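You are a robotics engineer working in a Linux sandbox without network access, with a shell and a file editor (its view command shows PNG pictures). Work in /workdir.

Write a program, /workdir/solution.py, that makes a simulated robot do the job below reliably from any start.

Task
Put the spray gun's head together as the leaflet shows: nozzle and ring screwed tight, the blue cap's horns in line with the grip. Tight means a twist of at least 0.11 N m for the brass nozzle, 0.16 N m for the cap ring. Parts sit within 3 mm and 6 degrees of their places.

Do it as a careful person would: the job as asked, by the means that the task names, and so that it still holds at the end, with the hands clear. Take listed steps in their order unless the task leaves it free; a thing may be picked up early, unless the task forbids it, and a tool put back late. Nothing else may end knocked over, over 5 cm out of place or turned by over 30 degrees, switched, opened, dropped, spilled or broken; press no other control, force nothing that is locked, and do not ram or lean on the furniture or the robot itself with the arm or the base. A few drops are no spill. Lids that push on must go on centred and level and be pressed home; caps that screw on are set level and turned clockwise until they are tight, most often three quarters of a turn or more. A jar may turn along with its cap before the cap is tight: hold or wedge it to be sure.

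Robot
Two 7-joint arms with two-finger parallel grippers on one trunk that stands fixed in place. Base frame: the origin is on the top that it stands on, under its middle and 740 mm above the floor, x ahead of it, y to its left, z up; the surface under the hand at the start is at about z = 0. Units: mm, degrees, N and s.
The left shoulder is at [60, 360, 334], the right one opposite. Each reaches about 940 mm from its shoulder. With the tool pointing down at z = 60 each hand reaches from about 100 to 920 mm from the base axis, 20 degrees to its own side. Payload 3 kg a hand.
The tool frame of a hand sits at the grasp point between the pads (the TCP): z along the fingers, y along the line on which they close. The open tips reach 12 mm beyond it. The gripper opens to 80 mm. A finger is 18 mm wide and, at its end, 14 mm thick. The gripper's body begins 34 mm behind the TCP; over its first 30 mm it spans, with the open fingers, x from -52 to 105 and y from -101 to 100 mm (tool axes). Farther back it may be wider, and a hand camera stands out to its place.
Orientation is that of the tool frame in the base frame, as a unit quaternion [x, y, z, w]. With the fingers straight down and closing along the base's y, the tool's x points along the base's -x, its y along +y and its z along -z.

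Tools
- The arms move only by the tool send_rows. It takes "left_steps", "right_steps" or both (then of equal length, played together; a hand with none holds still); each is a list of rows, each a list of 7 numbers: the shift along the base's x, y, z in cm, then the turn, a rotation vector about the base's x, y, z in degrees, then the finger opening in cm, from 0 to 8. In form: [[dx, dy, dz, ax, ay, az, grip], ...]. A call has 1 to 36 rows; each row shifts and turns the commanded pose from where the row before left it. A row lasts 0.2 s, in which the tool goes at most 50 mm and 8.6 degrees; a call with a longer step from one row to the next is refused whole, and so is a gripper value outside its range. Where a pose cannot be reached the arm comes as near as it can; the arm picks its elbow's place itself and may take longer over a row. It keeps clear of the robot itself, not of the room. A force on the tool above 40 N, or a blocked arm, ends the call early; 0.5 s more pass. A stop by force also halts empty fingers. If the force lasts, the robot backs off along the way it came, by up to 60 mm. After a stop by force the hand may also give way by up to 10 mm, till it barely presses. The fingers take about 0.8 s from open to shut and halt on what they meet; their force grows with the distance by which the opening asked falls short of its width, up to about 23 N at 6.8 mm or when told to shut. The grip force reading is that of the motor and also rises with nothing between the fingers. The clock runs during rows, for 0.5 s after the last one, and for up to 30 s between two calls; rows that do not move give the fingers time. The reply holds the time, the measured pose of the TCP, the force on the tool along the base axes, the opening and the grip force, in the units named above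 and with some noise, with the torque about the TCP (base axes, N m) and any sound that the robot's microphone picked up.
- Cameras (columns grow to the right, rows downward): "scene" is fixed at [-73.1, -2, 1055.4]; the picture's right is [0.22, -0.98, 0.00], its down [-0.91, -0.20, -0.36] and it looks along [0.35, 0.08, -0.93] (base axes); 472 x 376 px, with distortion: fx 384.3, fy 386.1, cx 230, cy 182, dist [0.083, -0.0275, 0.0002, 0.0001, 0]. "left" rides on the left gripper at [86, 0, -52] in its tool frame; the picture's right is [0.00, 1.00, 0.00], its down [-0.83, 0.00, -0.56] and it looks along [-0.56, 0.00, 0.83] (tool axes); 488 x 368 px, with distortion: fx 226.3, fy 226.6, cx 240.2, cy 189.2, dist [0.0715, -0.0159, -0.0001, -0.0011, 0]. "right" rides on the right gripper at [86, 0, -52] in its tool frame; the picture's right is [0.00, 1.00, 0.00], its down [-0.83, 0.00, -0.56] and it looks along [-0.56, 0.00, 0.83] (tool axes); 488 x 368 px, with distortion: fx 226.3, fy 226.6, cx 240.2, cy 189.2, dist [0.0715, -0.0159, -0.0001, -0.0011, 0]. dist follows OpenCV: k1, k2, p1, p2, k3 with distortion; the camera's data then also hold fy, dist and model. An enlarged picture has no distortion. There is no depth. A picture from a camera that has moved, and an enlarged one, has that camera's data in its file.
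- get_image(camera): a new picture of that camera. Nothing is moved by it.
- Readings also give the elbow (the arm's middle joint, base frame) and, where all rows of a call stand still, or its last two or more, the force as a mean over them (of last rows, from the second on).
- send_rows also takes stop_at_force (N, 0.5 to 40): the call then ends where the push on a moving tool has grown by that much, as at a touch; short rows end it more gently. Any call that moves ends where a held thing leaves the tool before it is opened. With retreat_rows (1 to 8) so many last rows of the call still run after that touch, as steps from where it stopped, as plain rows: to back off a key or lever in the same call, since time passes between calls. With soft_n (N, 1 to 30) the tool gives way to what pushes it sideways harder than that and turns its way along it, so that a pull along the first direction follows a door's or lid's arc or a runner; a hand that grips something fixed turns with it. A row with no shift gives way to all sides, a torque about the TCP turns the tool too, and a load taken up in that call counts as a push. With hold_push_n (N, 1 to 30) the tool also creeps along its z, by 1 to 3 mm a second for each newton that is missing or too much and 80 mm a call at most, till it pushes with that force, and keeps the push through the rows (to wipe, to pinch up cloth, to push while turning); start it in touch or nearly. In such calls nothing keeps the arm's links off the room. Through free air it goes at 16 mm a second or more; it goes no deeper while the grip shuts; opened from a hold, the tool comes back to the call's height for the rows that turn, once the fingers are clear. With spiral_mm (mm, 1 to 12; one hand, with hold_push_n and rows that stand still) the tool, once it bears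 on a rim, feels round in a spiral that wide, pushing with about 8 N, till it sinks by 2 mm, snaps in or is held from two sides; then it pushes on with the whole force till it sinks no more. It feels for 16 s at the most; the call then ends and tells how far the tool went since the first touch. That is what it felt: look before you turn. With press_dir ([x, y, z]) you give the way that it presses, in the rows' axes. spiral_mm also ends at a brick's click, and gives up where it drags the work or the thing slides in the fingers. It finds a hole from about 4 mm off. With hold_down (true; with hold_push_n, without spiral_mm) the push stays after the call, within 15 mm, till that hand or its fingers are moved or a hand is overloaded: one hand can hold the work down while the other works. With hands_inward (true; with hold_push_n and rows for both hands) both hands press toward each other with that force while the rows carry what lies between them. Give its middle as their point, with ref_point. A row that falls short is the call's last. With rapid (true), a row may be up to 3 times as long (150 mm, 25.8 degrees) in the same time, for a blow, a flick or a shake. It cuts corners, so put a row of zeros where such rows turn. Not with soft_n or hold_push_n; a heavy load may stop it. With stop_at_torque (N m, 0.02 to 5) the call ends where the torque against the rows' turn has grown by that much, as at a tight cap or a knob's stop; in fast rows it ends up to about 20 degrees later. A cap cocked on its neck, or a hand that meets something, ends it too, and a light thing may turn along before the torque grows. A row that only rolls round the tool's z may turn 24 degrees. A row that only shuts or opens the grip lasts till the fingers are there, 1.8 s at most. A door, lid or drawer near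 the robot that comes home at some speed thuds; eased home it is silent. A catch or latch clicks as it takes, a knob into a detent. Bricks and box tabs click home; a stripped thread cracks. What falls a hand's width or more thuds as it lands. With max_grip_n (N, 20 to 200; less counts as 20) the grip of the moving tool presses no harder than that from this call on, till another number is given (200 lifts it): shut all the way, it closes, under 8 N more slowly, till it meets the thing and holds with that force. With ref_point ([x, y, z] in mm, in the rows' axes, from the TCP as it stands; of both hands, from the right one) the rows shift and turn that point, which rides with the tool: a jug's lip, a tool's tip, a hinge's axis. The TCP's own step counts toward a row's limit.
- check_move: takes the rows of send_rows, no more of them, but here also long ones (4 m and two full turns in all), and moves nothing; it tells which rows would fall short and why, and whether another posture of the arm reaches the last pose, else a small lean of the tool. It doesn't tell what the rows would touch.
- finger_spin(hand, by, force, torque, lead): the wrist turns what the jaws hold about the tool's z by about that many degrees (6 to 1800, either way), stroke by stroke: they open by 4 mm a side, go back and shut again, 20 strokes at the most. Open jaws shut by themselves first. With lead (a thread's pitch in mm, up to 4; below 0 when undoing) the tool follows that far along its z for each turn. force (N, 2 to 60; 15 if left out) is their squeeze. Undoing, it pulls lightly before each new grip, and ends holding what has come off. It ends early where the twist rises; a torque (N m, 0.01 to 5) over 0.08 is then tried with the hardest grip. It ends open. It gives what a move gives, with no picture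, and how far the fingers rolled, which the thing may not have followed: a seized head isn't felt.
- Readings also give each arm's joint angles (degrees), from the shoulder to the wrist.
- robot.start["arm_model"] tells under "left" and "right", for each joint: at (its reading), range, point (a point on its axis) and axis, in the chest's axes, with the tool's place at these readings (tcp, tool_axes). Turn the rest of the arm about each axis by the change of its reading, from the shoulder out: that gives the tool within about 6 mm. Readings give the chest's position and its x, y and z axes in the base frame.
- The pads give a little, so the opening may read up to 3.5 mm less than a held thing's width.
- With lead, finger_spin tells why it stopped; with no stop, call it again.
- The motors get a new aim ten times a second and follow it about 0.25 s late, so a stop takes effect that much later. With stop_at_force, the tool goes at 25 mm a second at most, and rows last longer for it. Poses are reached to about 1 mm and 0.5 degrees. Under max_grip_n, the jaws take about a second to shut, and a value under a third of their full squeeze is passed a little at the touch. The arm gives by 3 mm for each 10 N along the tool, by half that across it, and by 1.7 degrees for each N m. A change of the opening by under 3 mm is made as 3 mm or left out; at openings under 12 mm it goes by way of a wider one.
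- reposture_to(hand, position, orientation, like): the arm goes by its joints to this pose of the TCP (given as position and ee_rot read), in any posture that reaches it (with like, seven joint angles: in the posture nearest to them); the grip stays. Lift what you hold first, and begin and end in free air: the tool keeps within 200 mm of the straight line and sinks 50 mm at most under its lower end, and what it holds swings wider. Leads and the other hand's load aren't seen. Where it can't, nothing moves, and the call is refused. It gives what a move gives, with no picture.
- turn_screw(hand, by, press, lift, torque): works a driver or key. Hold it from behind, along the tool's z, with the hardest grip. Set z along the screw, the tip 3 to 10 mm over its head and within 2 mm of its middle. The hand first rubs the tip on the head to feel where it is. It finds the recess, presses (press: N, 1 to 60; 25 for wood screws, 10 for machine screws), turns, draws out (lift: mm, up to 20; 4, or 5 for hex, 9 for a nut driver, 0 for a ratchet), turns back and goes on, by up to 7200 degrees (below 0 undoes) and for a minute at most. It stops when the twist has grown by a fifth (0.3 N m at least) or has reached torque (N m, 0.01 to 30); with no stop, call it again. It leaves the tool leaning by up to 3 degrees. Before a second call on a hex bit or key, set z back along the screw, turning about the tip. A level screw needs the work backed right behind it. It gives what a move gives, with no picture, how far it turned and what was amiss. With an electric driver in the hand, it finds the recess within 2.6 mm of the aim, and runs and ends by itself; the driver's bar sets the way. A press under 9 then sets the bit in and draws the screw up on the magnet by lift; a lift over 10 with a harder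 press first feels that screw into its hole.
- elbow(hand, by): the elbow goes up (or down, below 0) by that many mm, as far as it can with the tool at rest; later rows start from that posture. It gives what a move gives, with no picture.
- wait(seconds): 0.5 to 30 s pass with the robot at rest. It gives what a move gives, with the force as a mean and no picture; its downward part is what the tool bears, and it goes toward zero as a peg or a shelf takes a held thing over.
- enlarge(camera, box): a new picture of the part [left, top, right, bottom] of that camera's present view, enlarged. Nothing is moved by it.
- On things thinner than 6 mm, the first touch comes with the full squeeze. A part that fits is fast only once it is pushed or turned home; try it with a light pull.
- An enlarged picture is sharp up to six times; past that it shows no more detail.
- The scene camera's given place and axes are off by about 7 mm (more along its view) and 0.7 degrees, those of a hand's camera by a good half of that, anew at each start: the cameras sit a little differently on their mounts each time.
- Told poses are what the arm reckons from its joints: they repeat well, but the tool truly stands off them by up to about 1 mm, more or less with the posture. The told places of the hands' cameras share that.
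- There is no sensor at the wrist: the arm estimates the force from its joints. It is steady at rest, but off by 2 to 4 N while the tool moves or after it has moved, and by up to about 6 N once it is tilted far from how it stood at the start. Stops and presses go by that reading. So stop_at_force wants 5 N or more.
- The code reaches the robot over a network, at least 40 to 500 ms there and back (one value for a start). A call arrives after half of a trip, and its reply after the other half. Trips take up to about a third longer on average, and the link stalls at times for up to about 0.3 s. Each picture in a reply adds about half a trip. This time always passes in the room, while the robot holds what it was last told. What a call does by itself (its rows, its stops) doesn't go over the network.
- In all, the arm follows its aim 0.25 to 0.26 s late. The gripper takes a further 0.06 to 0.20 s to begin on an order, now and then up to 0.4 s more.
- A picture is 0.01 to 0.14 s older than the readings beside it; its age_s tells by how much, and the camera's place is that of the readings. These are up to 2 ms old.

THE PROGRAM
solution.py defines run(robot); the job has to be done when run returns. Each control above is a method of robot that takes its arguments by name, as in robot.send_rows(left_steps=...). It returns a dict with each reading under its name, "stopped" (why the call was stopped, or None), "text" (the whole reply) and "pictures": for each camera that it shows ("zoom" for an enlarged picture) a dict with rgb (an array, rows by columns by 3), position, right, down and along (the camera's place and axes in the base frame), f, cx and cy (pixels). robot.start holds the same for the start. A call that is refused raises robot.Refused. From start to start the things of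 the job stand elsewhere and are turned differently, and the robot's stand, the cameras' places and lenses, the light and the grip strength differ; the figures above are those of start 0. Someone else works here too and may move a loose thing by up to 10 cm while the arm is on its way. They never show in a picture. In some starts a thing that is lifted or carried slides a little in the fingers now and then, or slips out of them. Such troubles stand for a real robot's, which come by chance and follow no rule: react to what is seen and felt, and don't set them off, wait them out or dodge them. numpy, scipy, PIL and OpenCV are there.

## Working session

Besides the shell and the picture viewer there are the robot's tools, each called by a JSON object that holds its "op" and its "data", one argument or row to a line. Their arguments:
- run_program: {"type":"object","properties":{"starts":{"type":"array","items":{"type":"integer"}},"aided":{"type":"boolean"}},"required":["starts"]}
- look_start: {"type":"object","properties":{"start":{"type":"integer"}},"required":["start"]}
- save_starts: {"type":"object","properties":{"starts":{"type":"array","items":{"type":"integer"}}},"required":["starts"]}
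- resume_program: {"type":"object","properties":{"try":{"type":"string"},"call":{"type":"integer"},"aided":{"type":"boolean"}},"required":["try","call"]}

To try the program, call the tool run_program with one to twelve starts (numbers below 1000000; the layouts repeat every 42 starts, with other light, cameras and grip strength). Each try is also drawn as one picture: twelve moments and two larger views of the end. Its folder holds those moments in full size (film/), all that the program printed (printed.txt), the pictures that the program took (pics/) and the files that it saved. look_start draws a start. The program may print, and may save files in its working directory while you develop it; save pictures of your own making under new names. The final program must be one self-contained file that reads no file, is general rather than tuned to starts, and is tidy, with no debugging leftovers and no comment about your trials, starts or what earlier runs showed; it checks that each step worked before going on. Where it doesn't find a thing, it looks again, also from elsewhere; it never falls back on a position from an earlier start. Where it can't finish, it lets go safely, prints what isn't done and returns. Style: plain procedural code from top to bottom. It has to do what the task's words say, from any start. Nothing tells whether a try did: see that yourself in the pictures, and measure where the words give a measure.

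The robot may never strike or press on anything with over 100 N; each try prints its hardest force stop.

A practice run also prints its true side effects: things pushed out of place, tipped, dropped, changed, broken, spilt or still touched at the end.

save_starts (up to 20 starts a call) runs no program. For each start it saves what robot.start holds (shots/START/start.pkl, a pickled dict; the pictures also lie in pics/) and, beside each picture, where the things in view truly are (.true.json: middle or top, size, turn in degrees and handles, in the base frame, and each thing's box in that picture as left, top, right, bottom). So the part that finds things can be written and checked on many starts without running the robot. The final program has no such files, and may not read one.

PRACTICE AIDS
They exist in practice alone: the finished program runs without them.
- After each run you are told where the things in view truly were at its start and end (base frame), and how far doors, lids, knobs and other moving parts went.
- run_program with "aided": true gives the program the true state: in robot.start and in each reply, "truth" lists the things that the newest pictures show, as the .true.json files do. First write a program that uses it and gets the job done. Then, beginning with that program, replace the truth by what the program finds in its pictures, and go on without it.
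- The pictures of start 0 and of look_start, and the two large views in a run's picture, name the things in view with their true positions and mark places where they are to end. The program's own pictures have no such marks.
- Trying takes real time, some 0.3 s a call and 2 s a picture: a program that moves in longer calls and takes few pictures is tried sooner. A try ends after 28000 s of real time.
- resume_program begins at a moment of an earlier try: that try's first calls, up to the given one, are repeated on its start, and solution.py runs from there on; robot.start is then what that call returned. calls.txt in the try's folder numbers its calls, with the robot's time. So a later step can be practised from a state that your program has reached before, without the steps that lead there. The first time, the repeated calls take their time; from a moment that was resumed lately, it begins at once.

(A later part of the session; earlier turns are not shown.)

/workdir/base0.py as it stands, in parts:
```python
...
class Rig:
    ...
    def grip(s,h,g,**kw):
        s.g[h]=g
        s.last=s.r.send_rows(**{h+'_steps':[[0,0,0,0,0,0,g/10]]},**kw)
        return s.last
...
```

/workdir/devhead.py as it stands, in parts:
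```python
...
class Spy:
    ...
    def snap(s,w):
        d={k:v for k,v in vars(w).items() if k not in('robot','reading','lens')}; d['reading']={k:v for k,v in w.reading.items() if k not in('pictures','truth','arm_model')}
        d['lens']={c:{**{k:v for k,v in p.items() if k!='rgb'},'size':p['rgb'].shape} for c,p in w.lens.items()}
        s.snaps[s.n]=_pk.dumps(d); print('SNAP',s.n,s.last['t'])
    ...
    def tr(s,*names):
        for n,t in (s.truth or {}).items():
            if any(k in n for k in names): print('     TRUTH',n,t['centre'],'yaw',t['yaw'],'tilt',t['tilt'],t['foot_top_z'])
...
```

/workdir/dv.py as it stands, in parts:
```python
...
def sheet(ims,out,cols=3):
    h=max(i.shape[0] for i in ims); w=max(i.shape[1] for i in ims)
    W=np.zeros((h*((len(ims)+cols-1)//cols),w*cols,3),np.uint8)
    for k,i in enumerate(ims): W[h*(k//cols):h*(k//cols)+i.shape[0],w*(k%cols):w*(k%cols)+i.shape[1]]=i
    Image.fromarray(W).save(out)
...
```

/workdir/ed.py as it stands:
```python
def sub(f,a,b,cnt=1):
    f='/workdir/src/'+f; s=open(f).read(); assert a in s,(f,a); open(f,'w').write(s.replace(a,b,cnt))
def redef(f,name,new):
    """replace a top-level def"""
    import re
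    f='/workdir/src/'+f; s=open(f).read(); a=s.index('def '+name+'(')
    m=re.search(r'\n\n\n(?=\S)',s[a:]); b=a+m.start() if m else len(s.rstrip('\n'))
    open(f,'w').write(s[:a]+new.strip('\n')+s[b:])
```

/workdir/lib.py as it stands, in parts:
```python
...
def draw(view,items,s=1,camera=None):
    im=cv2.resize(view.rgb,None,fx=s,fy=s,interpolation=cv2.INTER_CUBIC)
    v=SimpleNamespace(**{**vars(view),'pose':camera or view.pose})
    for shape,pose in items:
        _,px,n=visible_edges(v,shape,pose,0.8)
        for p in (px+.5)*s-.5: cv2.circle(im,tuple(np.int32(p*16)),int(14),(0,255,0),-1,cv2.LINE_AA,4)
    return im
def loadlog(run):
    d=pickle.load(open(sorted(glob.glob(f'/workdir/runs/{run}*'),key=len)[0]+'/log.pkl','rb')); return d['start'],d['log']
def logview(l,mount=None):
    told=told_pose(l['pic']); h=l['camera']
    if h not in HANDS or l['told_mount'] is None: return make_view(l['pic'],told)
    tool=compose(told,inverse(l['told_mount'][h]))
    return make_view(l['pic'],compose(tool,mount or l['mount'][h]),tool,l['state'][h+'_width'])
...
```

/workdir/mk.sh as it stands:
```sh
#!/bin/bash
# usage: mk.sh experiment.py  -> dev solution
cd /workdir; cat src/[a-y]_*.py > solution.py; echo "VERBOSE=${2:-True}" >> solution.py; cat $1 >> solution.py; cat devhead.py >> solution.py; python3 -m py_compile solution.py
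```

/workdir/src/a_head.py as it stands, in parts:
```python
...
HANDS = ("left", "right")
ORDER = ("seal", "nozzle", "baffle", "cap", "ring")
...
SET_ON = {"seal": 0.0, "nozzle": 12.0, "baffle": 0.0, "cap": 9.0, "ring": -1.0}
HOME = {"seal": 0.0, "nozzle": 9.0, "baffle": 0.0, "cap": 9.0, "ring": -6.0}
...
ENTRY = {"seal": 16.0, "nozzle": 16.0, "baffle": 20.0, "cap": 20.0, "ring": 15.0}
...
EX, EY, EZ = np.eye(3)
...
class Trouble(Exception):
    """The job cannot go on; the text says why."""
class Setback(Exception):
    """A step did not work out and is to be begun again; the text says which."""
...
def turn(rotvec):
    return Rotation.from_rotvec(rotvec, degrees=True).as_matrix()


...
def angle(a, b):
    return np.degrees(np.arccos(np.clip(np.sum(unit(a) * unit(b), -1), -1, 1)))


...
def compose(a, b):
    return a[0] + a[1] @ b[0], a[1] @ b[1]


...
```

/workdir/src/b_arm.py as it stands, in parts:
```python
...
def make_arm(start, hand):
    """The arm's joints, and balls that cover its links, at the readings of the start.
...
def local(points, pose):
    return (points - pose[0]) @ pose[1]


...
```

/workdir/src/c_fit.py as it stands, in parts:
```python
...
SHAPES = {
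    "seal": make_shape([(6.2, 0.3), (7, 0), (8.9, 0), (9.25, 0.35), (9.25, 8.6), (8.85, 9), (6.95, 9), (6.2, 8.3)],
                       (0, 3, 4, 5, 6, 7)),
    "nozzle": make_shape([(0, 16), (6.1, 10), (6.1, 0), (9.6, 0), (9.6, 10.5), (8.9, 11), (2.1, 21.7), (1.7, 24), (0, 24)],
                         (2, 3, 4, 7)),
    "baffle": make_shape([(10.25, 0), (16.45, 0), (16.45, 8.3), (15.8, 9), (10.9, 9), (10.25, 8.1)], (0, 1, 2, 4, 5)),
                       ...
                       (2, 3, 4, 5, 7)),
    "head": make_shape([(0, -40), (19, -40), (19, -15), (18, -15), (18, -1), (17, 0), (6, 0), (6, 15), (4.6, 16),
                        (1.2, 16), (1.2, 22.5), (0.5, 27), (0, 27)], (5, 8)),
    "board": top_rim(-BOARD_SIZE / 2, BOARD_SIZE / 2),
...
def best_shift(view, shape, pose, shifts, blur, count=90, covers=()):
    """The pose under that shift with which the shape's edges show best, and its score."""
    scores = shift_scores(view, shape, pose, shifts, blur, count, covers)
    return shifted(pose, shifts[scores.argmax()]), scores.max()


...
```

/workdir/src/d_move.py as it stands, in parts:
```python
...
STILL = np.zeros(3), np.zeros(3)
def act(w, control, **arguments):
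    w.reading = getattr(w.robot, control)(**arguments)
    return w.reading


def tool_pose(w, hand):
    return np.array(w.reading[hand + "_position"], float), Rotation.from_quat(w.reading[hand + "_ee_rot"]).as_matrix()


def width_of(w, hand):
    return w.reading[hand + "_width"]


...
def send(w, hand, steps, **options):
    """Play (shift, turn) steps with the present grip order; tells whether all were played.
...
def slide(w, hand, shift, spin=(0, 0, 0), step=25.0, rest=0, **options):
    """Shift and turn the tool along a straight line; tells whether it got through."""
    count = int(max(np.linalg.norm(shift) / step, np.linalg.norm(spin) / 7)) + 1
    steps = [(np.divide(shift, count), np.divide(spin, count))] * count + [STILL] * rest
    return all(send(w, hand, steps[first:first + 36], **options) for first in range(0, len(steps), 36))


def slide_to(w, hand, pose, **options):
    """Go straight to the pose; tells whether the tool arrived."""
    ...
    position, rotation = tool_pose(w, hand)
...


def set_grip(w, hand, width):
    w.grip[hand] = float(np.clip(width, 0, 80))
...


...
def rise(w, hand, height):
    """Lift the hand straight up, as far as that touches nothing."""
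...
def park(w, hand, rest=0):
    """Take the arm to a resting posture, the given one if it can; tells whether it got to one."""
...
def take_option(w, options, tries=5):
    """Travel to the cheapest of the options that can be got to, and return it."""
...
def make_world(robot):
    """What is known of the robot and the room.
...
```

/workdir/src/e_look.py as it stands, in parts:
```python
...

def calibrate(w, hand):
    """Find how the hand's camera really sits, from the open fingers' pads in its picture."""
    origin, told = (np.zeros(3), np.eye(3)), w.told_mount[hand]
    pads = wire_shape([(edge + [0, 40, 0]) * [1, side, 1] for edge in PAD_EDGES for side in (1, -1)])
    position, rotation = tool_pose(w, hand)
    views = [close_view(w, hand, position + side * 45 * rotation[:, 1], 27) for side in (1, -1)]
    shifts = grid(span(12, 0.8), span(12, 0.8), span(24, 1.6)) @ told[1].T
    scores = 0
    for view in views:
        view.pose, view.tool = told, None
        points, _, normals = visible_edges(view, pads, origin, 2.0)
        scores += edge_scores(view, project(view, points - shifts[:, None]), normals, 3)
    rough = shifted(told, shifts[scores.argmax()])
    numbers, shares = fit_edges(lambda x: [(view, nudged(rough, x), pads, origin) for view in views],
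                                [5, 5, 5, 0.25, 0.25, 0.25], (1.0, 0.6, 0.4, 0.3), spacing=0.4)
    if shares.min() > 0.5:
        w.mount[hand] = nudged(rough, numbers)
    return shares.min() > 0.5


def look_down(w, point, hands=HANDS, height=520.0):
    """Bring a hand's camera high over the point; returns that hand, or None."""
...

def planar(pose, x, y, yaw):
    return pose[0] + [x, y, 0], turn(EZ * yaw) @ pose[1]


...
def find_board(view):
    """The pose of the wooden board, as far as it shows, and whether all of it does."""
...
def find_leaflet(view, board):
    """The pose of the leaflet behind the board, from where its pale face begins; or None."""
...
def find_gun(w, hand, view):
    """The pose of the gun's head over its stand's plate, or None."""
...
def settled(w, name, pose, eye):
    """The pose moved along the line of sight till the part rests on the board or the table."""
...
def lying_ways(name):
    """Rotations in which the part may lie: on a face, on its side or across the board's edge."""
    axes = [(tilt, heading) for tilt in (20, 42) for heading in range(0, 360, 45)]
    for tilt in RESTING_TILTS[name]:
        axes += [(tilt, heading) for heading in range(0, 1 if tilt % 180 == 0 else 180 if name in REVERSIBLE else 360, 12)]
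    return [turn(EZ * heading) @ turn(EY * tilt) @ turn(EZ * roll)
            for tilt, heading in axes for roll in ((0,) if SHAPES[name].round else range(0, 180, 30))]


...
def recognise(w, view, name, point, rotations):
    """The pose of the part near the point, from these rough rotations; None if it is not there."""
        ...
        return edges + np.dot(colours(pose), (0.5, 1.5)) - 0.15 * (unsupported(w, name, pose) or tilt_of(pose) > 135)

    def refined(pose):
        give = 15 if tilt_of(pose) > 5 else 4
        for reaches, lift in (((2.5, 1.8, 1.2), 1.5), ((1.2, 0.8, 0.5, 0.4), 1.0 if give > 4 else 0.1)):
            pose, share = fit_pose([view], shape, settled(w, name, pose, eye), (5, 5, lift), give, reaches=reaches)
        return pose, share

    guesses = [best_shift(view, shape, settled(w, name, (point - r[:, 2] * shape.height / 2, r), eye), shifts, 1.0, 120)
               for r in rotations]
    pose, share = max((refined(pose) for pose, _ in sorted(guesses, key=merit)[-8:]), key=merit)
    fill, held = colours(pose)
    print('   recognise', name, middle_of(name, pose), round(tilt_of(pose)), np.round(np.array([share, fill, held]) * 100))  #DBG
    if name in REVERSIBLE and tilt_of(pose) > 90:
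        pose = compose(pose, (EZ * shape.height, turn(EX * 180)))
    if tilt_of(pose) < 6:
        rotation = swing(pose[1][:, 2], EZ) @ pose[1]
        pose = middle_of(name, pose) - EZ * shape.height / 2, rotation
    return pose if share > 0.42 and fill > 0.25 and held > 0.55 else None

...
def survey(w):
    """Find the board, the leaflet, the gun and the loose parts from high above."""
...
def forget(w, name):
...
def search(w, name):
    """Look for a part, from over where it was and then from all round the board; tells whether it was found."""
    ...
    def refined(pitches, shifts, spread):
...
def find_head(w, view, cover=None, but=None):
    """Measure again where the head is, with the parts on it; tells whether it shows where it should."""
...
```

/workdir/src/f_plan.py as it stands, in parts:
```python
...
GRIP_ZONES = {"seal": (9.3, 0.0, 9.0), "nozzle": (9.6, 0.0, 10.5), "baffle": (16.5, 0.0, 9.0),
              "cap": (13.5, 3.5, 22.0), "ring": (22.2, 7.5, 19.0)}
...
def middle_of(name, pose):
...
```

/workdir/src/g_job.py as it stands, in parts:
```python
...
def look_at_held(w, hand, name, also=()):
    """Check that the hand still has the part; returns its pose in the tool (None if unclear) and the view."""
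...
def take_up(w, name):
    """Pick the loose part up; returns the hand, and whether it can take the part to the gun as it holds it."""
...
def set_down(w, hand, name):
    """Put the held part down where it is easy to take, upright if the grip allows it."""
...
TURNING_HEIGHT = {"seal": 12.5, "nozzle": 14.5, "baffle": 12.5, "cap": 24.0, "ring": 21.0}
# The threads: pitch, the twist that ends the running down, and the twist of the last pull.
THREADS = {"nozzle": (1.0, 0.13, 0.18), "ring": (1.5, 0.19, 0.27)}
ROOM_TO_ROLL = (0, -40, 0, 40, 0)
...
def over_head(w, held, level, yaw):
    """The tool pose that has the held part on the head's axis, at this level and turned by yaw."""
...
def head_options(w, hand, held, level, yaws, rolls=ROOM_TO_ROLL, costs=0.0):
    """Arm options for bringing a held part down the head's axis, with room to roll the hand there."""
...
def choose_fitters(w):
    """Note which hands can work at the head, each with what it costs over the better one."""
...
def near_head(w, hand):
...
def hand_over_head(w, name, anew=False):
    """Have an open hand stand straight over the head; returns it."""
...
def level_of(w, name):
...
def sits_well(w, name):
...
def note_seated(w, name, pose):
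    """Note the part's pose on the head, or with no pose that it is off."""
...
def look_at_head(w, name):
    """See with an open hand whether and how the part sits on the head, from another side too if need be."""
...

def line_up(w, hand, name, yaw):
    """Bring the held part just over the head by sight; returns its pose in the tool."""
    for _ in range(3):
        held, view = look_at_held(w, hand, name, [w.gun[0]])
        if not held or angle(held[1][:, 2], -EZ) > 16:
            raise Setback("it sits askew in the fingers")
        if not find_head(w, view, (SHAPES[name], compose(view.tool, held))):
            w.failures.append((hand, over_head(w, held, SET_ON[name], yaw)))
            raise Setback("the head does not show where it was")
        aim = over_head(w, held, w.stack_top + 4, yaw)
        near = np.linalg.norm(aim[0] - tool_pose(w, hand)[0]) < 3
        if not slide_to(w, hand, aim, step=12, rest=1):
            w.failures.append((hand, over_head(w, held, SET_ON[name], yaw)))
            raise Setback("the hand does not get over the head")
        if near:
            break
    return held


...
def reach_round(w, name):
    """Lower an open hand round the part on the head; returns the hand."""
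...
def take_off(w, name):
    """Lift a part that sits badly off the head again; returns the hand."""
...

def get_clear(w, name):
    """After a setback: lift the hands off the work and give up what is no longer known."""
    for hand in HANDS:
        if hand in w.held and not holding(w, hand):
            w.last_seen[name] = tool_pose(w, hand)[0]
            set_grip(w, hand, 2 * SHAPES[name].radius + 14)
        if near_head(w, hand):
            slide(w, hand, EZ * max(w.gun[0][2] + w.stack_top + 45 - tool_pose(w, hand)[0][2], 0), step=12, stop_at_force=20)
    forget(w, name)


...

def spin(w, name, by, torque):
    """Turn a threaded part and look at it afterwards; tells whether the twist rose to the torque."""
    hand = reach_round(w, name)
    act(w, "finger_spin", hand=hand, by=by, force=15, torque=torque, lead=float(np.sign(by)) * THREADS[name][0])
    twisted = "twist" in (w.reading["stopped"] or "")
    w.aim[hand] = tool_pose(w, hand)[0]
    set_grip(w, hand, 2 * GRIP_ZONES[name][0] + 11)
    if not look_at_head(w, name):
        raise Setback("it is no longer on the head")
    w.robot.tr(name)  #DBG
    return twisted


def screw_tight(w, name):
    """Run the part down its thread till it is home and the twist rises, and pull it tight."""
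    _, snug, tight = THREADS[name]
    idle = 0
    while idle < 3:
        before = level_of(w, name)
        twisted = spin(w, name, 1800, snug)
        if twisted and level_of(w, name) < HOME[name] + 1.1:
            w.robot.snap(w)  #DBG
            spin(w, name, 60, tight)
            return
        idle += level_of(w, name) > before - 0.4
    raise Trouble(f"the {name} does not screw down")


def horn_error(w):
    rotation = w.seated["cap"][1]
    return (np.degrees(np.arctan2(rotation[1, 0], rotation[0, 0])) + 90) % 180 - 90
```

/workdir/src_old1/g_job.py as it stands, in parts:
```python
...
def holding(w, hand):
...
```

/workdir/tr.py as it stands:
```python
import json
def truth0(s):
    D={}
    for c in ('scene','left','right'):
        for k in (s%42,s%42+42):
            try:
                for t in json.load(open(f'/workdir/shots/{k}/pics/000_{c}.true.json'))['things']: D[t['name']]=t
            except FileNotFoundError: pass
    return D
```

View /workdir/pics/s1.png

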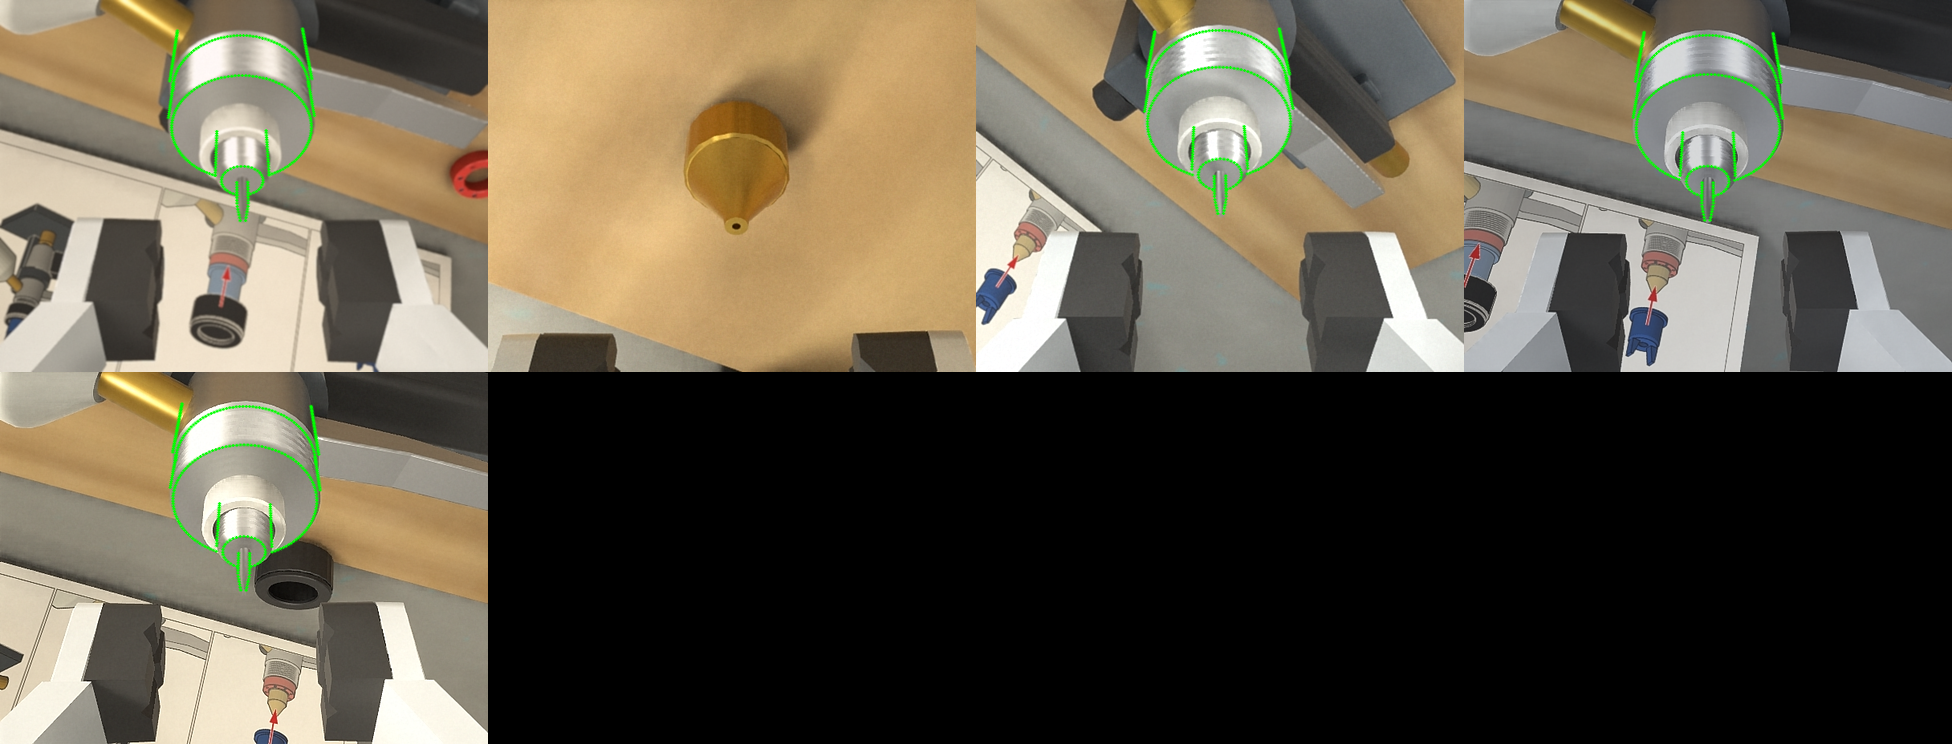

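```bash
cd /workdir && python3 - <<'E'
from ed import *
sub('c_fit.py','''[(0, -40), (19, -40), (19, -15), (18, -15), (18, -1), (17, 0), (6, 0), (6, 15), (4.6, 16),
                        (1.2, 16), (1.2, 22.5), (0.5, 27), (0, 27)], (5, 8))''','''[(0, -40), (18.95, -40), (18.95, -16), (18.95, -14), (18, -13), (18, -1), (17, 0), (6, 0), (6, 15),
                        (4.6, 16), (1.2, 16), (1.2, 22.5), (0.5, 27), (0, 27)], (2, 6, 9))''')
redef('g_job.py','line_up','''
def line_up(w, hand, name, yaw):
    """Bring the held part just over the head by sight; returns its pose in the tool, or None if that fails at this yaw."""
    for _ in range(4):
        held, view = look_at_held(w, hand, name, [w.gun[0]])
        if not held or angle(held[1][:, 2], -EZ) > 16:
            raise Setback("it sits askew in the fingers")
        if not find_head(w, view, (SHAPES[name], compose(view.tool, held))):
            break
        aim = over_head(w, held, w.stack_top + 4, yaw)
        near = np.linalg.norm(aim[0] - tool_pose(w, hand)[0]) < 3
        if not slide_to(w, hand, aim, step=12, rest=1):
            break
        if near:
            return held
    return None
''')
redef('g_job.py','set_on','''
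def lower_on(w, hand, name, held, yaw, search_width):
    """Lower the lined-up part onto the head, feeling round for its way if it bears on a rim; tells whether it went on."""
    def level():
        print('LEVEL', name, local(compose(tool_pose(w, hand), held)[0], w.gun))  #DBG
        return local(compose(tool_pose(w, hand), held)[0], w.gun)[2]

    entered = max(SET_ON[name] + 1.2, ENTRY[name] - 6)
    slide_to(w, hand, over_head(w, held, SET_ON[name] - 1.5, yaw), step=4, stop_at_force=6)
    if level() > entered:
        send(w, hand, [STILL] * 4, hold_push_n=5, spiral_mm=search_width)
    if level() > entered:
        slide(w, hand, EZ * (w.stack_top + 8 - level()), step=12, rest=1)
        return False
    return True


def set_on(w, hand, name):
    """Take the held part to the gun, lower it onto the head and let go."""
    yaws, yaw = np.arange(0, 360, 20), None
    rolls, costs = ((0,), 10.0 * (yaws % 180 > 0)) if name == "cap" else (ROOM_TO_ROLL, 0.0)
    for search_width in (2, 3, 3, 4):
        if yaw is None:
            option = take_option(w, head_options(w, hand, w.held[hand], SET_ON[name], yaws, rolls, costs))
            if not option:
                raise Setback("the hand does not get it to the gun")
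            yaw = yaws[option.index]
        held = line_up(w, hand, name, yaw)
        if not held:
            w.failures.append((hand, option.pose))
            yaw = None
        elif lower_on(w, hand, name, held, yaw, search_width):
            set_grip(w, hand, width_of(w, hand) + 11)
            note_seated(w, name, (EZ * SET_ON[name], np.eye(3)))
            return
    raise Setback("it does not go on")
''')
s=open('src/g_job.py').read()
s=s[:s.index('def get_clear')]+'''def spin(w, name, by, torque):
    """Turn a threaded part and look at it afterwards; tells whether the twist rose to the torque."""
    hand = reach_round(w, name)
    act(w, "finger_spin", hand=hand, by=by, force=15, torque=torque, lead=float(np.sign(by)) * THREADS[name].pitch)
    twisted = "twist" in (w.reading["stopped"] or "")
    w.aim[hand] = tool_pose(w, hand)[0]
    set_grip(w, hand, 2 * GRIP_ZONES[name][0] + 11)
    if not look_at_head(w, name):
        raise Setback("it is no longer on the head")
    w.robot.tr(name)  #DBG
    return twisted


def screw_tight(w, name):
    """Run the part down its thread till it is home and the twist rises, and pull it tight; tells whether that worked."""
    idle = 0
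    while idle < 3:
        before = level_of(w, name)
        twisted = spin(w, name, 1800, THREADS[name].snug)
        if twisted and level_of(w, name) < HOME[name] + 1.2:
            w.robot.snap(w)  #DBG
            spin(w, name, 60, THREADS[name].tight)
            return True
        idle += level_of(w, name) > before - 0.4
    return False


def unscrew(w, name):
    """Turn a threaded part back till it lies loose on the head."""
    for _ in range(3):
        spin(w, name, -720, 2 * THREADS[name].tight)
        if level_of(w, name) > SET_ON[name] - 0.8:
            return


def horn_error(w):
    """By how much the cap's horns are turned out of line with the gun's grip."""
    rotation = w.seated["cap"][1]
    return (np.degrees(np.arctan2(rotation[1, 0], rotation[0, 0])) + 90) % 180 - 90


def align_horns(w):
    """Turn the cap on the head till its horns are in line with the grip; tells whether they are."""
    for _ in range(8):
        error = horn_error(w)
        print('HORN', error)  #DBG
        if abs(error) < 1.8:
            break
        hand = reach_round(w, "cap")
        set_grip(w, hand, 0)
        turned = slide_to(w, hand, (w.aim[hand], turn(-EZ * np.clip(error, -35, 35)) @ tool_pose(w, hand)[1]), rest=2)
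        set_grip(w, hand, 2 * GRIP_ZONES["cap"][0] + 11)
        if not turned:
            hand_over_head(w, "cap")
            hand_over_head(w, "cap", anew=True)
        if not look_at_head(w, "cap"):
            raise Setback("the cap is no longer on the head")
    return abs(horn_error(w)) < 3.5


def tighten_ring(w):
    """Screw the ring tight with the horns in line, slackening it again if it has dragged the cap round."""
    for _ in range(3):
        if not screw_tight(w, "ring"):
            return False
        if not look_at_head(w, "cap"):
            raise Trouble("the cap does not show under the ring")
        print('HORN', horn_error(w))  #DBG
        if abs(horn_error(w)) < 3.5:
            return True
        spin(w, "ring", -120, 2 * THREADS["ring"].tight)
        align_horns(w)
    screw_tight(w, "ring")
    raise Trouble("the horns do not stay in line with the grip")


def make_fast(w, name):
    """Do what a part needs once it is on the head; tells whether that worked."""
    if name == "nozzle":
        return screw_tight(w, name)
    if name == "cap":
        return align_horns(w)
    return name != "ring" or tighten_ring(w)


# ---------------------------------------------------------------- the job

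def get_clear(w, name):
    """After a setback: lift the hands off the work and give up what is no longer known."""
    for hand in HANDS:
        if hand in w.held and not holding(w, hand):
            w.last_seen[name] = tool_pose(w, hand)[0]
            set_grip(w, hand, 2 * SHAPES[name].radius + 14)
        if near_head(w, hand):
            slide(w, hand, EZ * max(w.gun[0][2] + w.stack_top + 45 - tool_pose(w, hand)[0][2], 0), step=12, stop_at_force=20)
    forget(w, name)


def locate(w, name):
    """Find a part whose place is not known, on the head or about the board."""
    at_head = name in w.seated or any(near_head(w, hand) for hand in HANDS)
    if not (at_head and look_at_head(w, name) or search(w, name) or look_at_head(w, name)):
        raise Trouble(f"the {name} is not to be seen")


def fit_part(w, name):
    """Get the part onto the head and make it fast, by as many changes of grip and new beginnings as that takes."""
    for _ in range(16):
        w.robot.snap(w)  #DBG
        try:
            for hand in list(w.held):
                set_down(w, hand, name)
            if name not in w.parts:
                locate(w, name)
            if name in w.seated and sits_well(w, name) and make_fast(w, name):
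                return
            if name in w.seated and name in THREADS and level_of(w, name) < SET_ON[name] + 1.6:
                unscrew(w, name)
            hand, ready = (take_off(w, name), True) if name in w.seated else take_up(w, name)
            if ready:
                set_on(w, hand, name)
        except Setback as setback:
            print(f"The {name}: {setback}. Beginning again.")
            get_clear(w, name)
    raise Trouble(f"the {name} could not be put on")


def stand_back(w, name):
    """Put down what is still held, and take the hands away from the work."""
    for hand in HANDS:
        try:
            if holding(w, hand):
                set_down(w, hand, name)
        except Setback:
            if holding(w, hand):
                slide(w, hand, -EZ * tool_pose(w, hand)[0][2], stop_at_force=6)
        if hand in w.held or w.grip[hand] == 0:
            set_grip(w, hand, width_of(w, hand) + 12)
        if tool_pose(w, hand)[0][2] < 300:
            rise(w, hand, 60)
            park(w, hand)


def job(robot):
    w = make_world(robot)
    robot.w = w  #DBG
    to_do = list(ORDER)
    try:
        for hand in HANDS:
            calibrate_camera(w, hand)
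        survey(w)
        choose_fitters(w)
        for name in ORDER:
            fit_part(w, name)
            to_do.remove(name)
        print("The head is together: nozzle and ring are tight, and the horns are in line with the grip.")
    except (Trouble, Setback, robot.Refused) as trouble:
        print(f"Stopping: {trouble}. Not done: {', '.join(to_do)}.")
    stand_back(w, to_do[0] if to_do else None)
'''
open('src/g_job.py','w').write(s)
sub('g_job.py','''# The threads: pitch, the twist that ends the running down, and the twist of the last pull.
THREADS = {"nozzle": (1.0, 0.13, 0.18), "ring": (1.5, 0.19, 0.27)}''','''# The threads: their pitch, and in N m the twist that ends the running down and that of the last pull.
THREADS = {"nozzle": SimpleNamespace(pitch=1.0, snug=0.13, tight=0.18), "ring": SimpleNamespace(pitch=1.5, snug=0.19, tight=0.27)}''')
sub('e_look.py','def calibrate(w, hand):','def measure_mount(w, hand):')
sub('e_look.py','''def planar(pose''','''def calibrate_camera(w, hand):
    """Measure the camera's mount, against another background if the pads do not show well."""
    for x, y in ((320, 0), (250, 150), (250, -150)):
        if measure_mount(w, hand):
            return
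        look_down(w, np.array([x, y, 0.0]), [hand])
    raise Trouble(f"the {hand} camera does not show its own fingers")


def planar(pose''')
E
echo "" > e0.py; ./mk.sh e0.py False; sed -n '/^def recognise/,/^def spot/p' src/e_look.py | tail -8
cat > v14.py <<'E'
from lib import *
from tr import truth0
st,log=loadlog('020_start2'); T=truth0(2)
tag=lambda t:[logview(l) for l in log if l['tag']==t]
import lib
w=SimpleNamespace(arms={h:make_arm(st,h) for h in HANDS},stack_top=27.,stack_radius=6.)
v=tag('wide')[-1]; w.board,_=find_board(v); w.leaflet=find_leaflet(v,w.board)
q=[tag('gun')[0],tag('head')[0]]; lib.close_view=lambda *a:q.pop(0)
w.gun=find_gun(w,'right',v)
z=tag('air baffle')[0]; C=np.array(T['air baffle']['centre'],float); print(C)
for d in ([0,0,0],[2,0,0],[0,3,0]): p=recognise(w,z,'baffle',C+d,lying_ways('baffle'))
sheet([draw(z,[(SHAPES['baffle'],p)] if p else [],2)],'pics/s1.png',1)
E
python3 v14.py
```

```text
        pose = compose(pose, (EZ * shape.height, turn(EX * 180)))
    if tilt_of(pose) < 6:
        rotation = swing(pose[1][:, 2], EZ) @ pose[1]
        pose = middle_of(name, pose) - EZ * shape.height / 2, rotation
    return pose if share > 0.42 and fill > 0.25 and held > 0.55 else None


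def spot_parts(w, hand, view, names):
[276. 334.  12.]
   recognise baffle [275.27 333.7    9.94] 22 [38. 85. 99.]
   recognise baffle [275.27 333.7    9.95] 22 [38. 85. 99.]
   recognise baffle [275.27 333.72   9.9 ] 22 [38. 85. 99.]
```

```bash
cd /workdir && python3 - <<'E'
from ed import *
sub('e_look.py','''    axes = [(tilt, heading) for tilt in (20, 42) for heading in range(0, 360, 45)]''','''    axes = [(tilt, heading) for tilt, first in ((17, 0), (30, 15), (43, 0)) for heading in range(first, 360, 30)]''')
sub('e_look.py','''    guesses = [best_shift(view, shape, settled(w, name, (point - r[:, 2] * shape.height / 2, r), eye), shifts, 1.0, 120)
               for r in rotations]
    pose, share = max((refined(pose) for pose, _ in sorted(guesses, key=merit)[-8:]), key=merit)
''','''    def guess(middle, rotation):
        return best_shift(view, shape, settled(w, name, (middle - rotation[:, 2] * shape.height / 2, rotation), eye), shifts, 1.0, 120)

    fits = [refined(pose) for pose, _ in sorted((guess(point, rotation) for rotation in rotations), key=merit)[-8:]]
    pose, share = max(fits, key=merit)
    if share < 0.6:
        fits += [refined(guess(middle_of(name, pose), turn(10 * way) @ pose[1])[0]) for way in (EX, -EX, EY, -EY)]
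        pose, share = max(fits, key=merit)
''')
E
python3 v14.py; python3 v5.py | grep -E "seal|None|cap " | cut -c1-90; ./mk.sh e0.py False
```

```text
[276. 334.  12.]
   recognise baffle [275.29 334.61  10.95] 31 [ 76.  96. 100.]
   recognise baffle [275.29 334.58  10.99] 31 [ 76.  96. 100.]
   recognise baffle [275.29 334.61  10.94] 31 [ 76.  96. 100.]
   seal   s0.29 f[] e[-1.5  0.3  2. ] t22.0/0 [74. 52. 99.] 0s
   cap    s0.62 f0.13 e[-1.5  0.7 -0. ] t0.0/0 [ 78.  85. 100.] 5s
   seal   s0.31 f[] e[ 0.2 -0.1  0.7] t0.0/0 [59. 46. 96.] 1s
   cap    s0.65 f0.11 e[-0.8  1.  -0.1] t0.0/0 [ 70.  92. 100.] 5s
   seal   s0.26 f[] e[-2.7  0.2  1.2] t0.0/0 [65. 47. 99.] 0s
   cap    s0.63 f[] e[-2.2  1.7 -0.5] t0.0/0 [ 78.  88. 100.] 5s
   seal   s0.37 f0.25 e[-1.  -1.3  0.9] t0.0/0 [67. 62. 99.] 0s
   cap    s0.59 f0.16 e[-0.9  0.9 -0.5] t96.0/96 [ 67.  81. 100.] 5s
   seal   s0.35 f0.8 e[ 0.9 -2.2  1. ] t0.0/0 [63. 60. 97.] 0s
   cap    s0.6 f[] e[ 0.5 -2.6 -0.4] t96.0/96 [ 68.  85. 100.] 5s
   seal   s0.24 f0.67 e[ 0.9 -0.4  2. ] t16.0/0 [ 80.  50. 100.] 1s
   cap    s0.57 f[] e[ 0.4 -0.6 -0.1] t0.0/0 [ 78.  87. 100.] 4s
   seal   s0.48 f[] e[ 1.8 -0.9 -0.2] t44.0/45 [ 74.  77. 100.] 0s
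   cap    s0.66 f0.13 e[ 0.1  0.1 -0. ] t0.0/0 [ 80.  93. 100.] 5s
   seal   s0.45 f0.15 e[-1.3 -0.2  0.2] t33.0/35 [65. 70. 96.] 1s
   cap    s0.62 f[] e[-1.5  0.7 -0.6] t0.0/0 [ 75.  88. 100.] 5s
   seal   s0.31 f0.3 e[ 1.7 -1.6  0.8] t0.0/180 [64. 48. 99.] 0s
   cap    s0.61 f0.12 e[1.4 0.  0. ] t0.0/0 [ 75.  83. 100.] 5s
   seal   s0.41 f0.2 e[-0.5  0.2  0.6] t88.0/90 [ 59.  69. 100.] 1s
   cap    s0.63 f0.11 e[ 0.   0.9 -0. ] t0.0/0 [ 81.  83. 100.] 5s
   seal   s0.28 f[] e[ 0.1 -0.2  2.1] t0.0/0 [66. 46. 99.] 0s
   cap    s0.65 f0.15 e[ 0.8  1.4 -2.2] t24.0/24 [ 73.  88. 100.] 5s
   seal   s0.28 f0.2 e[ 0.9 -1.   0.4] t0.0/0 [64. 42. 98.] 0s
   cap    s0.62 f[] e[-0.3  0.9 -0.5] t0.0/0 [ 74.  86. 100.] 5s
```

```bash
cd /workdir && cat > sm.py <<'E'
import sys,glob,re
for d in sorted(glob.glob(f'/workdir/runs/{sys.argv[1]}_*'),key=lambda s:int(s.split('start')[-1])):
    try: L=open(d+'/dbg.txt').read().split('\n')
    except FileNotFoundError: L=open(d+'/printed.txt').read().split('\n')
    out=[];n=''
    for l in L:
        m=re.match(r'\s+\[(\d+)\]',l)
        if m: n=m.group(1)
        if l.startswith('GRIP'): p=l.split(); out.append(p[1][:3]+p[2][0].upper()+('' if p[3]=='True' else '*'))
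        elif 'Beginning' in l or l.startswith('Stopping'): out.append(f'<{n} '+l.replace('. Beginning again.','')+'>')
        elif l.startswith('   refused'): out.append(f'({n} '+re.sub(r'\s+',' ',l.strip()).replace('.','')+')')
        elif l.startswith('NO ROUTE'): out.append(f'({n} NOROUTE)')
        elif l.startswith('HORN'): out.append('h%.1f'%float(l.split()[1]))
        elif 'leant' in l or 'blocked' in l or 'passed its limit' in l: out.append(f'!!{n}')
        elif m and re.search(r'sound|heard|thud|crack|click|slid|left the',l): out.append(f'[{n} '+l[l.index(' q[')+30:][:110]+']')
        elif 'finger ' in l and 'rolled' in l: out.append('s'+re.search(r"rolled: ([-\d]+)",l).group(1)+('t' if 'twist at' in l else ''))
        elif 'spiral' in l: out.append('@')
        elif l.startswith('The head is'): out.append('OK')
        elif 'Error' in l: out.append(l)
    print(d.split('_start')[-1]+':',' '.join(out))
E
python3 sm.py 026 | cut -c1-400
```

```text
0: seaR @ nozL* nozL s1124t s42t <104 The baffle: it is not where it was seen> bafR capR rinR s1000 s64t s1t h0.5
1: seaR @ <50 The nozzle: it is not where it was seen> nozL* nozL* nozL s1084t s2t bafR @ capL rinL s1062t s1t h-7.6
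3: seaR @ nozL* nozL s1104t s2t bafR capR @ <180 The ring: no hand gets at it> <188 The ring: no hand gets at it> rinL <203 The ring: the head does not show where it was> rinL <222 The ring: the head does not show where it was> rinL s980 s87t s1t h-0.0
7: seaR @ nozL* nozL* nozL @ s950 s130t s22t !!124 !!125 !!126 !!127 !!128 !!129 !!130 !!131 !!132 !!133 <133 The baffle: no hand gets at it> !!134 !!135 !!136 !!137 !!138 !!139 bafL @ capR* capR rinR s960 s111t s2t h-1.3
```

{"op": "run_program", "data": {
  "starts": [7,18,19,21,24,33,41,2],
  "aided": true
}}

```text
start 7: the program ran to its end; ended at 801 s after 267 calls; force stops 1, the hardest at 40 N; side effects: none; picture: runs/028_start7/film.png
truly, at the start (base frame, mm): nozzle seal middle [252.0, 217.0, 14.0], turned -79.0 degrees; air baffle middle [289.0, 297.0, 5.0], turned -144.0 degrees; air cap middle [303.0, -318.0, 14.0], turned 170.0 degrees; brass nozzle middle [231.0, -99.0, 18.0], turned 4.0 degrees; cap ring middle [456.0, 76.0, 17.0], turned 37.0 degrees; spray gun leaflet middle [613.0, -56.0, 133.0], turned -93.0 degrees; spray gun middle [310.0, 13.0, 93.0], turned -90.0 degrees; spray gun work board middle [330.0, 0.0, 5.0], turned -90.0 degrees
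truly, at the end (base frame, mm): air cap middle [309.0, -5.0, 176.0], turned -89.0 degrees; cap ring middle [310.0, -5.0, 154.0], turned 67.0 degrees

start 18: the program ran to its end; ended at 382 s after 184 calls; force stops 0; side effects: none; picture: runs/028_start18/film.png
truly, at the start (base frame, mm): nozzle seal middle [219.0, 158.0, 14.0], turned -177.0 degrees; air baffle middle [234.0, 268.0, 14.0], turned -107.0 degrees; air cap middle [481.0, 123.0, 14.0], turned 77.0 degrees; brass nozzle middle [400.0, 101.0, 18.0], turned 166.0 degrees; cap ring middle [257.0, -265.0, 20.0], turned 13.0 degrees; spray gun leaflet middle [610.0, -43.0, 133.0], turned -87.0 degrees; spray gun middle [310.0, 13.0, 93.0], turned -90.0 degrees; spray gun work board middle [330.0, 0.0, 5.0], turned -90.0 degrees
truly, at the end (base frame, mm): nozzle seal middle [310.0, -6.0, 154.0], turned 82.0 degrees; air baffle middle [234.0, 268.0, 14.0], turned -107.0 degrees; air cap middle [481.0, 123.0, 14.0], turned 77.0 degrees; brass nozzle middle [400.0, 101.0, 18.0], turned 166.0 degrees; cap ring middle [257.0, -265.0, 20.0], turned 13.0 degrees; spray gun middle [310.0, 13.0, 93.0], turned -90.0 degrees; spray gun leaflet middle [610.0, -43.0, 133.0], turned -87.0 degrees; spray gun work board middle [330.0, 0.0, 5.0], turned -90.0 degrees

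start 19: the program ran to its end; ended at 708 s after 257 calls; force stops 0; side effects: none; picture: runs/028_start19/film.png
truly, at the start (base frame, mm): nozzle seal middle [139.0, 44.0, 5.0], turned 74.0 degrees; air baffle middle [419.0, 3.0, 14.0], turned 94.0 degrees; air cap middle [417.0, 55.0, 27.0], turned 109.0 degrees; brass nozzle middle [167.0, 31.0, 9.0], turned -176.0 degrees; cap ring middle [334.0, -349.0, 16.0], turned 90.0 degrees; spray gun leaflet middle [600.0, -98.0, 133.0], turned -86.0 degrees
truly, at the end (base frame, mm): air baffle middle [310.0, -56.0, 154.0], turned 112.0 degrees; air cap middle [310.0, -56.0, 176.0], turned 91.0 degrees; brass nozzle middle [310.0, -55.0, 170.0], turned -10.0 degrees; cap ring middle [310.0, -55.0, 154.0], turned -117.0 degrees

start 21: the program ran to its end; ended at 747 s after 617 calls; force stops 0; side effects: none; picture: runs/028_start21/film.png
truly, at the start (base frame, mm): nozzle seal middle [209.0, 330.0, 10.0], turned -164.0 degrees; air baffle middle [286.0, 393.0, 14.0], turned 7.0 degrees; air cap middle [196.0, -100.0, 18.0], turned -84.0 degrees; brass nozzle middle [199.0, -32.0, 9.0], turned 127.0 degrees; cap ring middle [379.0, -15.0, 20.0], turned -143.0 degrees; spray gun leaflet middle [595.0, 161.0, 133.0], turned -86.0 degrees; spray gun middle [310.0, 163.0, 93.0], turned -90.0 degrees; spray gun work board middle [330.0, 150.0, 5.0], turned -90.0 degrees
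truly, at the end (base frame, mm): nozzle seal middle [209.0, 330.0, 10.0], turned -164.0 degrees; air baffle middle [286.0, 393.0, 14.0], turned 7.0 degrees; air cap middle [196.0, -100.0, 18.0], turned -84.0 degrees; brass nozzle middle [199.0, -32.0, 9.0], turned 127.0 degrees; cap ring middle [379.0, -15.0, 20.0], turned -143.0 degrees; spray gun leaflet middle [595.0, 161.0, 133.0], turned -86.0 degrees; spray gun middle [310.0, 163.0, 93.0], turned -90.0 degrees

start 24: the program ran to its end; ended at 562 s after 232 calls; force stops 1, the hardest at 49 N; side effects: none; picture: runs/028_start24/film.png
truly, at the start (base frame, mm): nozzle seal middle [157.0, -198.0, 9.0], turned 91.0 degrees; air baffle middle [221.0, -64.0, 11.0], turned -117.0 degrees; air cap middle [364.0, -541.0, 27.0], turned 34.0 degrees; brass nozzle middle [346.0, -309.0, 18.0], turned -155.0 degrees; cap ring middle [282.0, -642.0, 17.0], turned 18.0 degrees; spray gun middle [260.0, -337.0, 93.0], turned -90.0 degrees; spray gun leaflet middle [561.0, -347.0, 133.0], turned -89.0 degrees; spray gun work board middle [280.0, -350.0, 5.0], turned -90.0 degrees
truly, at the end (base frame, mm): nozzle seal middle [260.0, -355.0, 154.0], turned -132.0 degrees; air baffle middle [221.0, -64.0, 11.0], turned -117.0 degrees; air cap middle [364.0, -541.0, 27.0], turned 34.0 degrees; brass nozzle middle [346.0, -309.0, 18.0], turned -155.0 degrees; cap ring middle [282.0, -642.0, 17.0], turned 18.0 degrees; spray gun middle [260.0, -337.0, 93.0], turned -90.0 degrees; spray gun leaflet middle [561.0, -347.0, 133.0], turned -89.0 degrees; spray gun work board middle [280.0, -350.0, 5.0], turned -90.0 degrees

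start 33: the program ran to its end; ended at 646 s after 236 calls; force stops 0; side effects: none; picture: runs/028_start33/film.png
truly, at the start (base frame, mm): nozzle seal middle [206.0, 198.0, 9.0], turned -90.0 degrees; air baffle middle [301.0, 374.0, 14.0], turned 48.0 degrees; air cap middle [255.0, -53.0, 27.0], turned 97.0 degrees; brass nozzle middle [233.0, 16.0, 18.0], turned -115.0 degrees; cap ring middle [221.0, -157.0, 20.0], turned -128.0 degrees; spray gun leaflet middle [607.0, 47.0, 133.0], turned -87.0 degrees; spray gun middle [310.0, 113.0, 93.0], turned -90.0 degrees
truly, at the end (base frame, mm): air baffle middle [309.0, 96.0, 154.0], turned 107.0 degrees; air cap middle [310.0, 96.0, 176.0], turned 87.0 degrees; brass nozzle middle [310.0, 96.0, 170.0], turned -175.0 degrees; cap ring middle [310.0, 96.0, 154.0], turned -147.0 degrees

start 41: the program ran to its end; ended at 285 s after 154 calls; force stops 0; side effects: none; picture: runs/028_start41/film.png
truly, at the start (base frame, mm): nozzle seal middle [27.0, 161.0, 5.0], turned -86.0 degrees; air baffle middle [305.0, 114.0, 14.0], turned 167.0 degrees; air cap middle [318.0, -250.0, 27.0], turned -136.0 degrees; brass nozzle middle [299.0, -104.0, 18.0], turned -165.0 degrees; cap ring middle [109.0, -74.0, 18.0], turned -65.0 degrees; spray gun leaflet middle [486.0, -134.0, 133.0], turned -91.0 degrees; spray gun middle [210.0, 13.0, 93.0], turned -90.0 degrees
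truly, at the end (base frame, mm): nozzle seal middle [210.0, -5.0, 154.0], turned 96.0 degrees; air baffle middle [305.0, 114.0, 14.0], turned 167.0 degrees; air cap middle [318.0, -250.0, 27.0], turned -136.0 degrees; brass nozzle middle [299.0, -104.0, 18.0], turned -165.0 degrees; cap ring middle [109.0, -74.0, 18.0], turned -65.0 degrees; spray gun middle [210.0, 13.0, 93.0], turned -90.0 degrees; spray gun leaflet middle [486.0, -134.0, 133.0], turned -91.0 degrees; spray gun work board middle [230.0, 0.0, 5.0], turned -90.0 degrees

start 2: the program ran to its end; ended at 683 s after 290 calls; force stops 0; side effects: none; picture: runs/028_start2/film.png
truly, at the start (base frame, mm): air baffle middle [276.0, 334.0, 12.0], turned -31.0 degrees; air cap middle [150.0, -254.0, 18.0], turned -1.0 degrees; brass nozzle middle [316.0, -118.0, 18.0], turned 134.0 degrees; cap ring middle [348.0, -259.0, 11.0], turned 174.0 degrees; spray gun leaflet middle [537.0, 93.0, 133.0], turned -93.0 degrees
truly, at the end (base frame, mm): nozzle seal middle [260.0, 45.0, 153.0], turned -137.0 degrees; air baffle middle [260.0, 46.0, 154.0], turned 16.0 degrees; air cap middle [260.0, 45.0, 176.0], turned 90.0 degrees; brass nozzle middle [260.0, 45.0, 170.0], turned -160.0 degrees; cap ring middle [260.0, 45.0, 154.0], turned -163.0 degrees
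```

```bash
cd /workdir && python3 sm.py 028 | cut -c1-1100
```

```text
2: seaR @ nozL* nozL* nozL* nozL [133 dq14 stopped (left hand): the held thing left the tool; the commanded pose is now the measured one ['stopped (] <134 The nozzle: it has slipped out of the fingers> nozL s1100t s1t bafR* bafR @ capL* capL h-0.1 rinL s1050t s2t h-0.5 OK
7: seaR @ nozL* nozL* nozL s-720 s-720 s-720 s1077t s32t bafR @ capL* <178 The cap: the fingers did not get round it> !!180 capR* capR h0.1 rinR s970 s87t s1t h-0.8 OK
18: seaR @ <49 The nozzle: no hand gets at it> s-210 <64 The nozzle: it is no longer on the head> s-120 <79 The nozzle: it is no longer on the head> s-150 <94 The nozzle: it is no longer on the head> s-180 <110 The nozzle: it is no longer on the head> <119 The nozzle: no hand gets at it> <125 The nozzle: no hand gets at it> <131 The nozzle: no hand gets at it> <137 The nozzle: no hand gets at it> <143 The nozzle: no hand gets at it> <149 The nozzle: no hand gets at it> <155 The nozzle: no hand gets at it> <161 The nozzle: no hand gets at it> <167 The nozzle: no hand gets at it> <173 The nozzle: no hand gets at it> <179 The nozzle: no hand gets at it> <179 Stopping: the nozzle could not be put on. Not done: nozzle, baffle, cap, ring.>
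19: <21 The seal: it is not where it was seen> seaR nozR* nozR* nozR s970 s111t s22t bafL @ capL @ h7.1 h0.9 rinL <179 The ring: the fingers did not get round it> rinL <186 The ring: the fingers did not get round it> rinL <194 The ring: the fingers did not get round it> rinL <202 The ring: the fingers did not get round it> rinL <211 The ring: the fingers did not get round it> rinR s1066t s1t h-0.2 OK
21: <11 The seal: no hand gets at it> <59 The seal: no hand gets at it> <103 The seal: no hand gets at it> <146 The seal: no hand gets at it> <189 The seal: no hand gets at it> <204 The seal: no hand gets at it> <250 The seal: no hand gets at it> <293 The seal: no hand gets at it> <336 The seal: no hand gets at it> <379 The seal: no hand gets at it> <422 The seal: no hand gets at it> <437 The seal: no hand gets at it> <483 The seal: no hand gets at it> <526 The seal: no hand gets at it> <569 The seal: no hand gets at it> <612 The seal: no hand gets at it> <612 Stopping: the seal could not be put on. Not done: seal, nozzle, baffle, cap, ring.>
24: seaL* seaL @ <65 The nozzle: no hand gets at it> <75 The nozzle: no hand gets at it> <91 The nozzle: it is not where it was seen> <104 The nozzle: it is not where it was seen> <116 The nozzle: it is not where it was seen> !!119 <132 The nozzle: it is not where it was seen> <135 The nozzle: no hand gets at it> <141 The nozzle: no hand gets at it> <147 The nozzle: no hand gets at it> <153 The nozzle: no hand gets at it> <169 The nozzle: it is not where it was seen> <182 The nozzle: it is not where it was seen> <195 The nozzle: it is not where it was seen> <208 The nozzle: it is not where it was seen> <221 The nozzle: it is not where it was seen> <227 The nozzle: no hand gets at it> <227 Stopping: the nozzle could not be put on. Not done: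 nozzle, baffle, cap, ring.>
33: seaR* seaR @ nozR* nozR @ s1082t s2t bafR* bafR @ capL* capL h0.5 rinL @ s970 s111t s1t h-2.7 OK
41: seaR* seaR @ <57 The nozzle: no hand gets at it> <65 The nozzle: no hand gets at it> <71 The nozzle: no hand gets at it> <77 The nozzle: no hand gets at it> <83 The nozzle: no hand gets at it> <89 The nozzle: no hand gets at it> <95 The nozzle: no hand gets at it> <101 The nozzle: no hand gets at it> <107 The nozzle: no hand gets at it> <113 The nozzle: no hand gets at it> <119 The nozzle: no hand gets at it> <125 The nozzle: no hand gets at it> <131 The nozzle: no hand gets at it> <137 The nozzle: no hand gets at it> <143 The nozzle: no hand gets at it> <149 The nozzle: no hand gets at it> <149 Stopping: the nozzle could not be put on. Not done: nozzle, baffle, cap, ring.>
```

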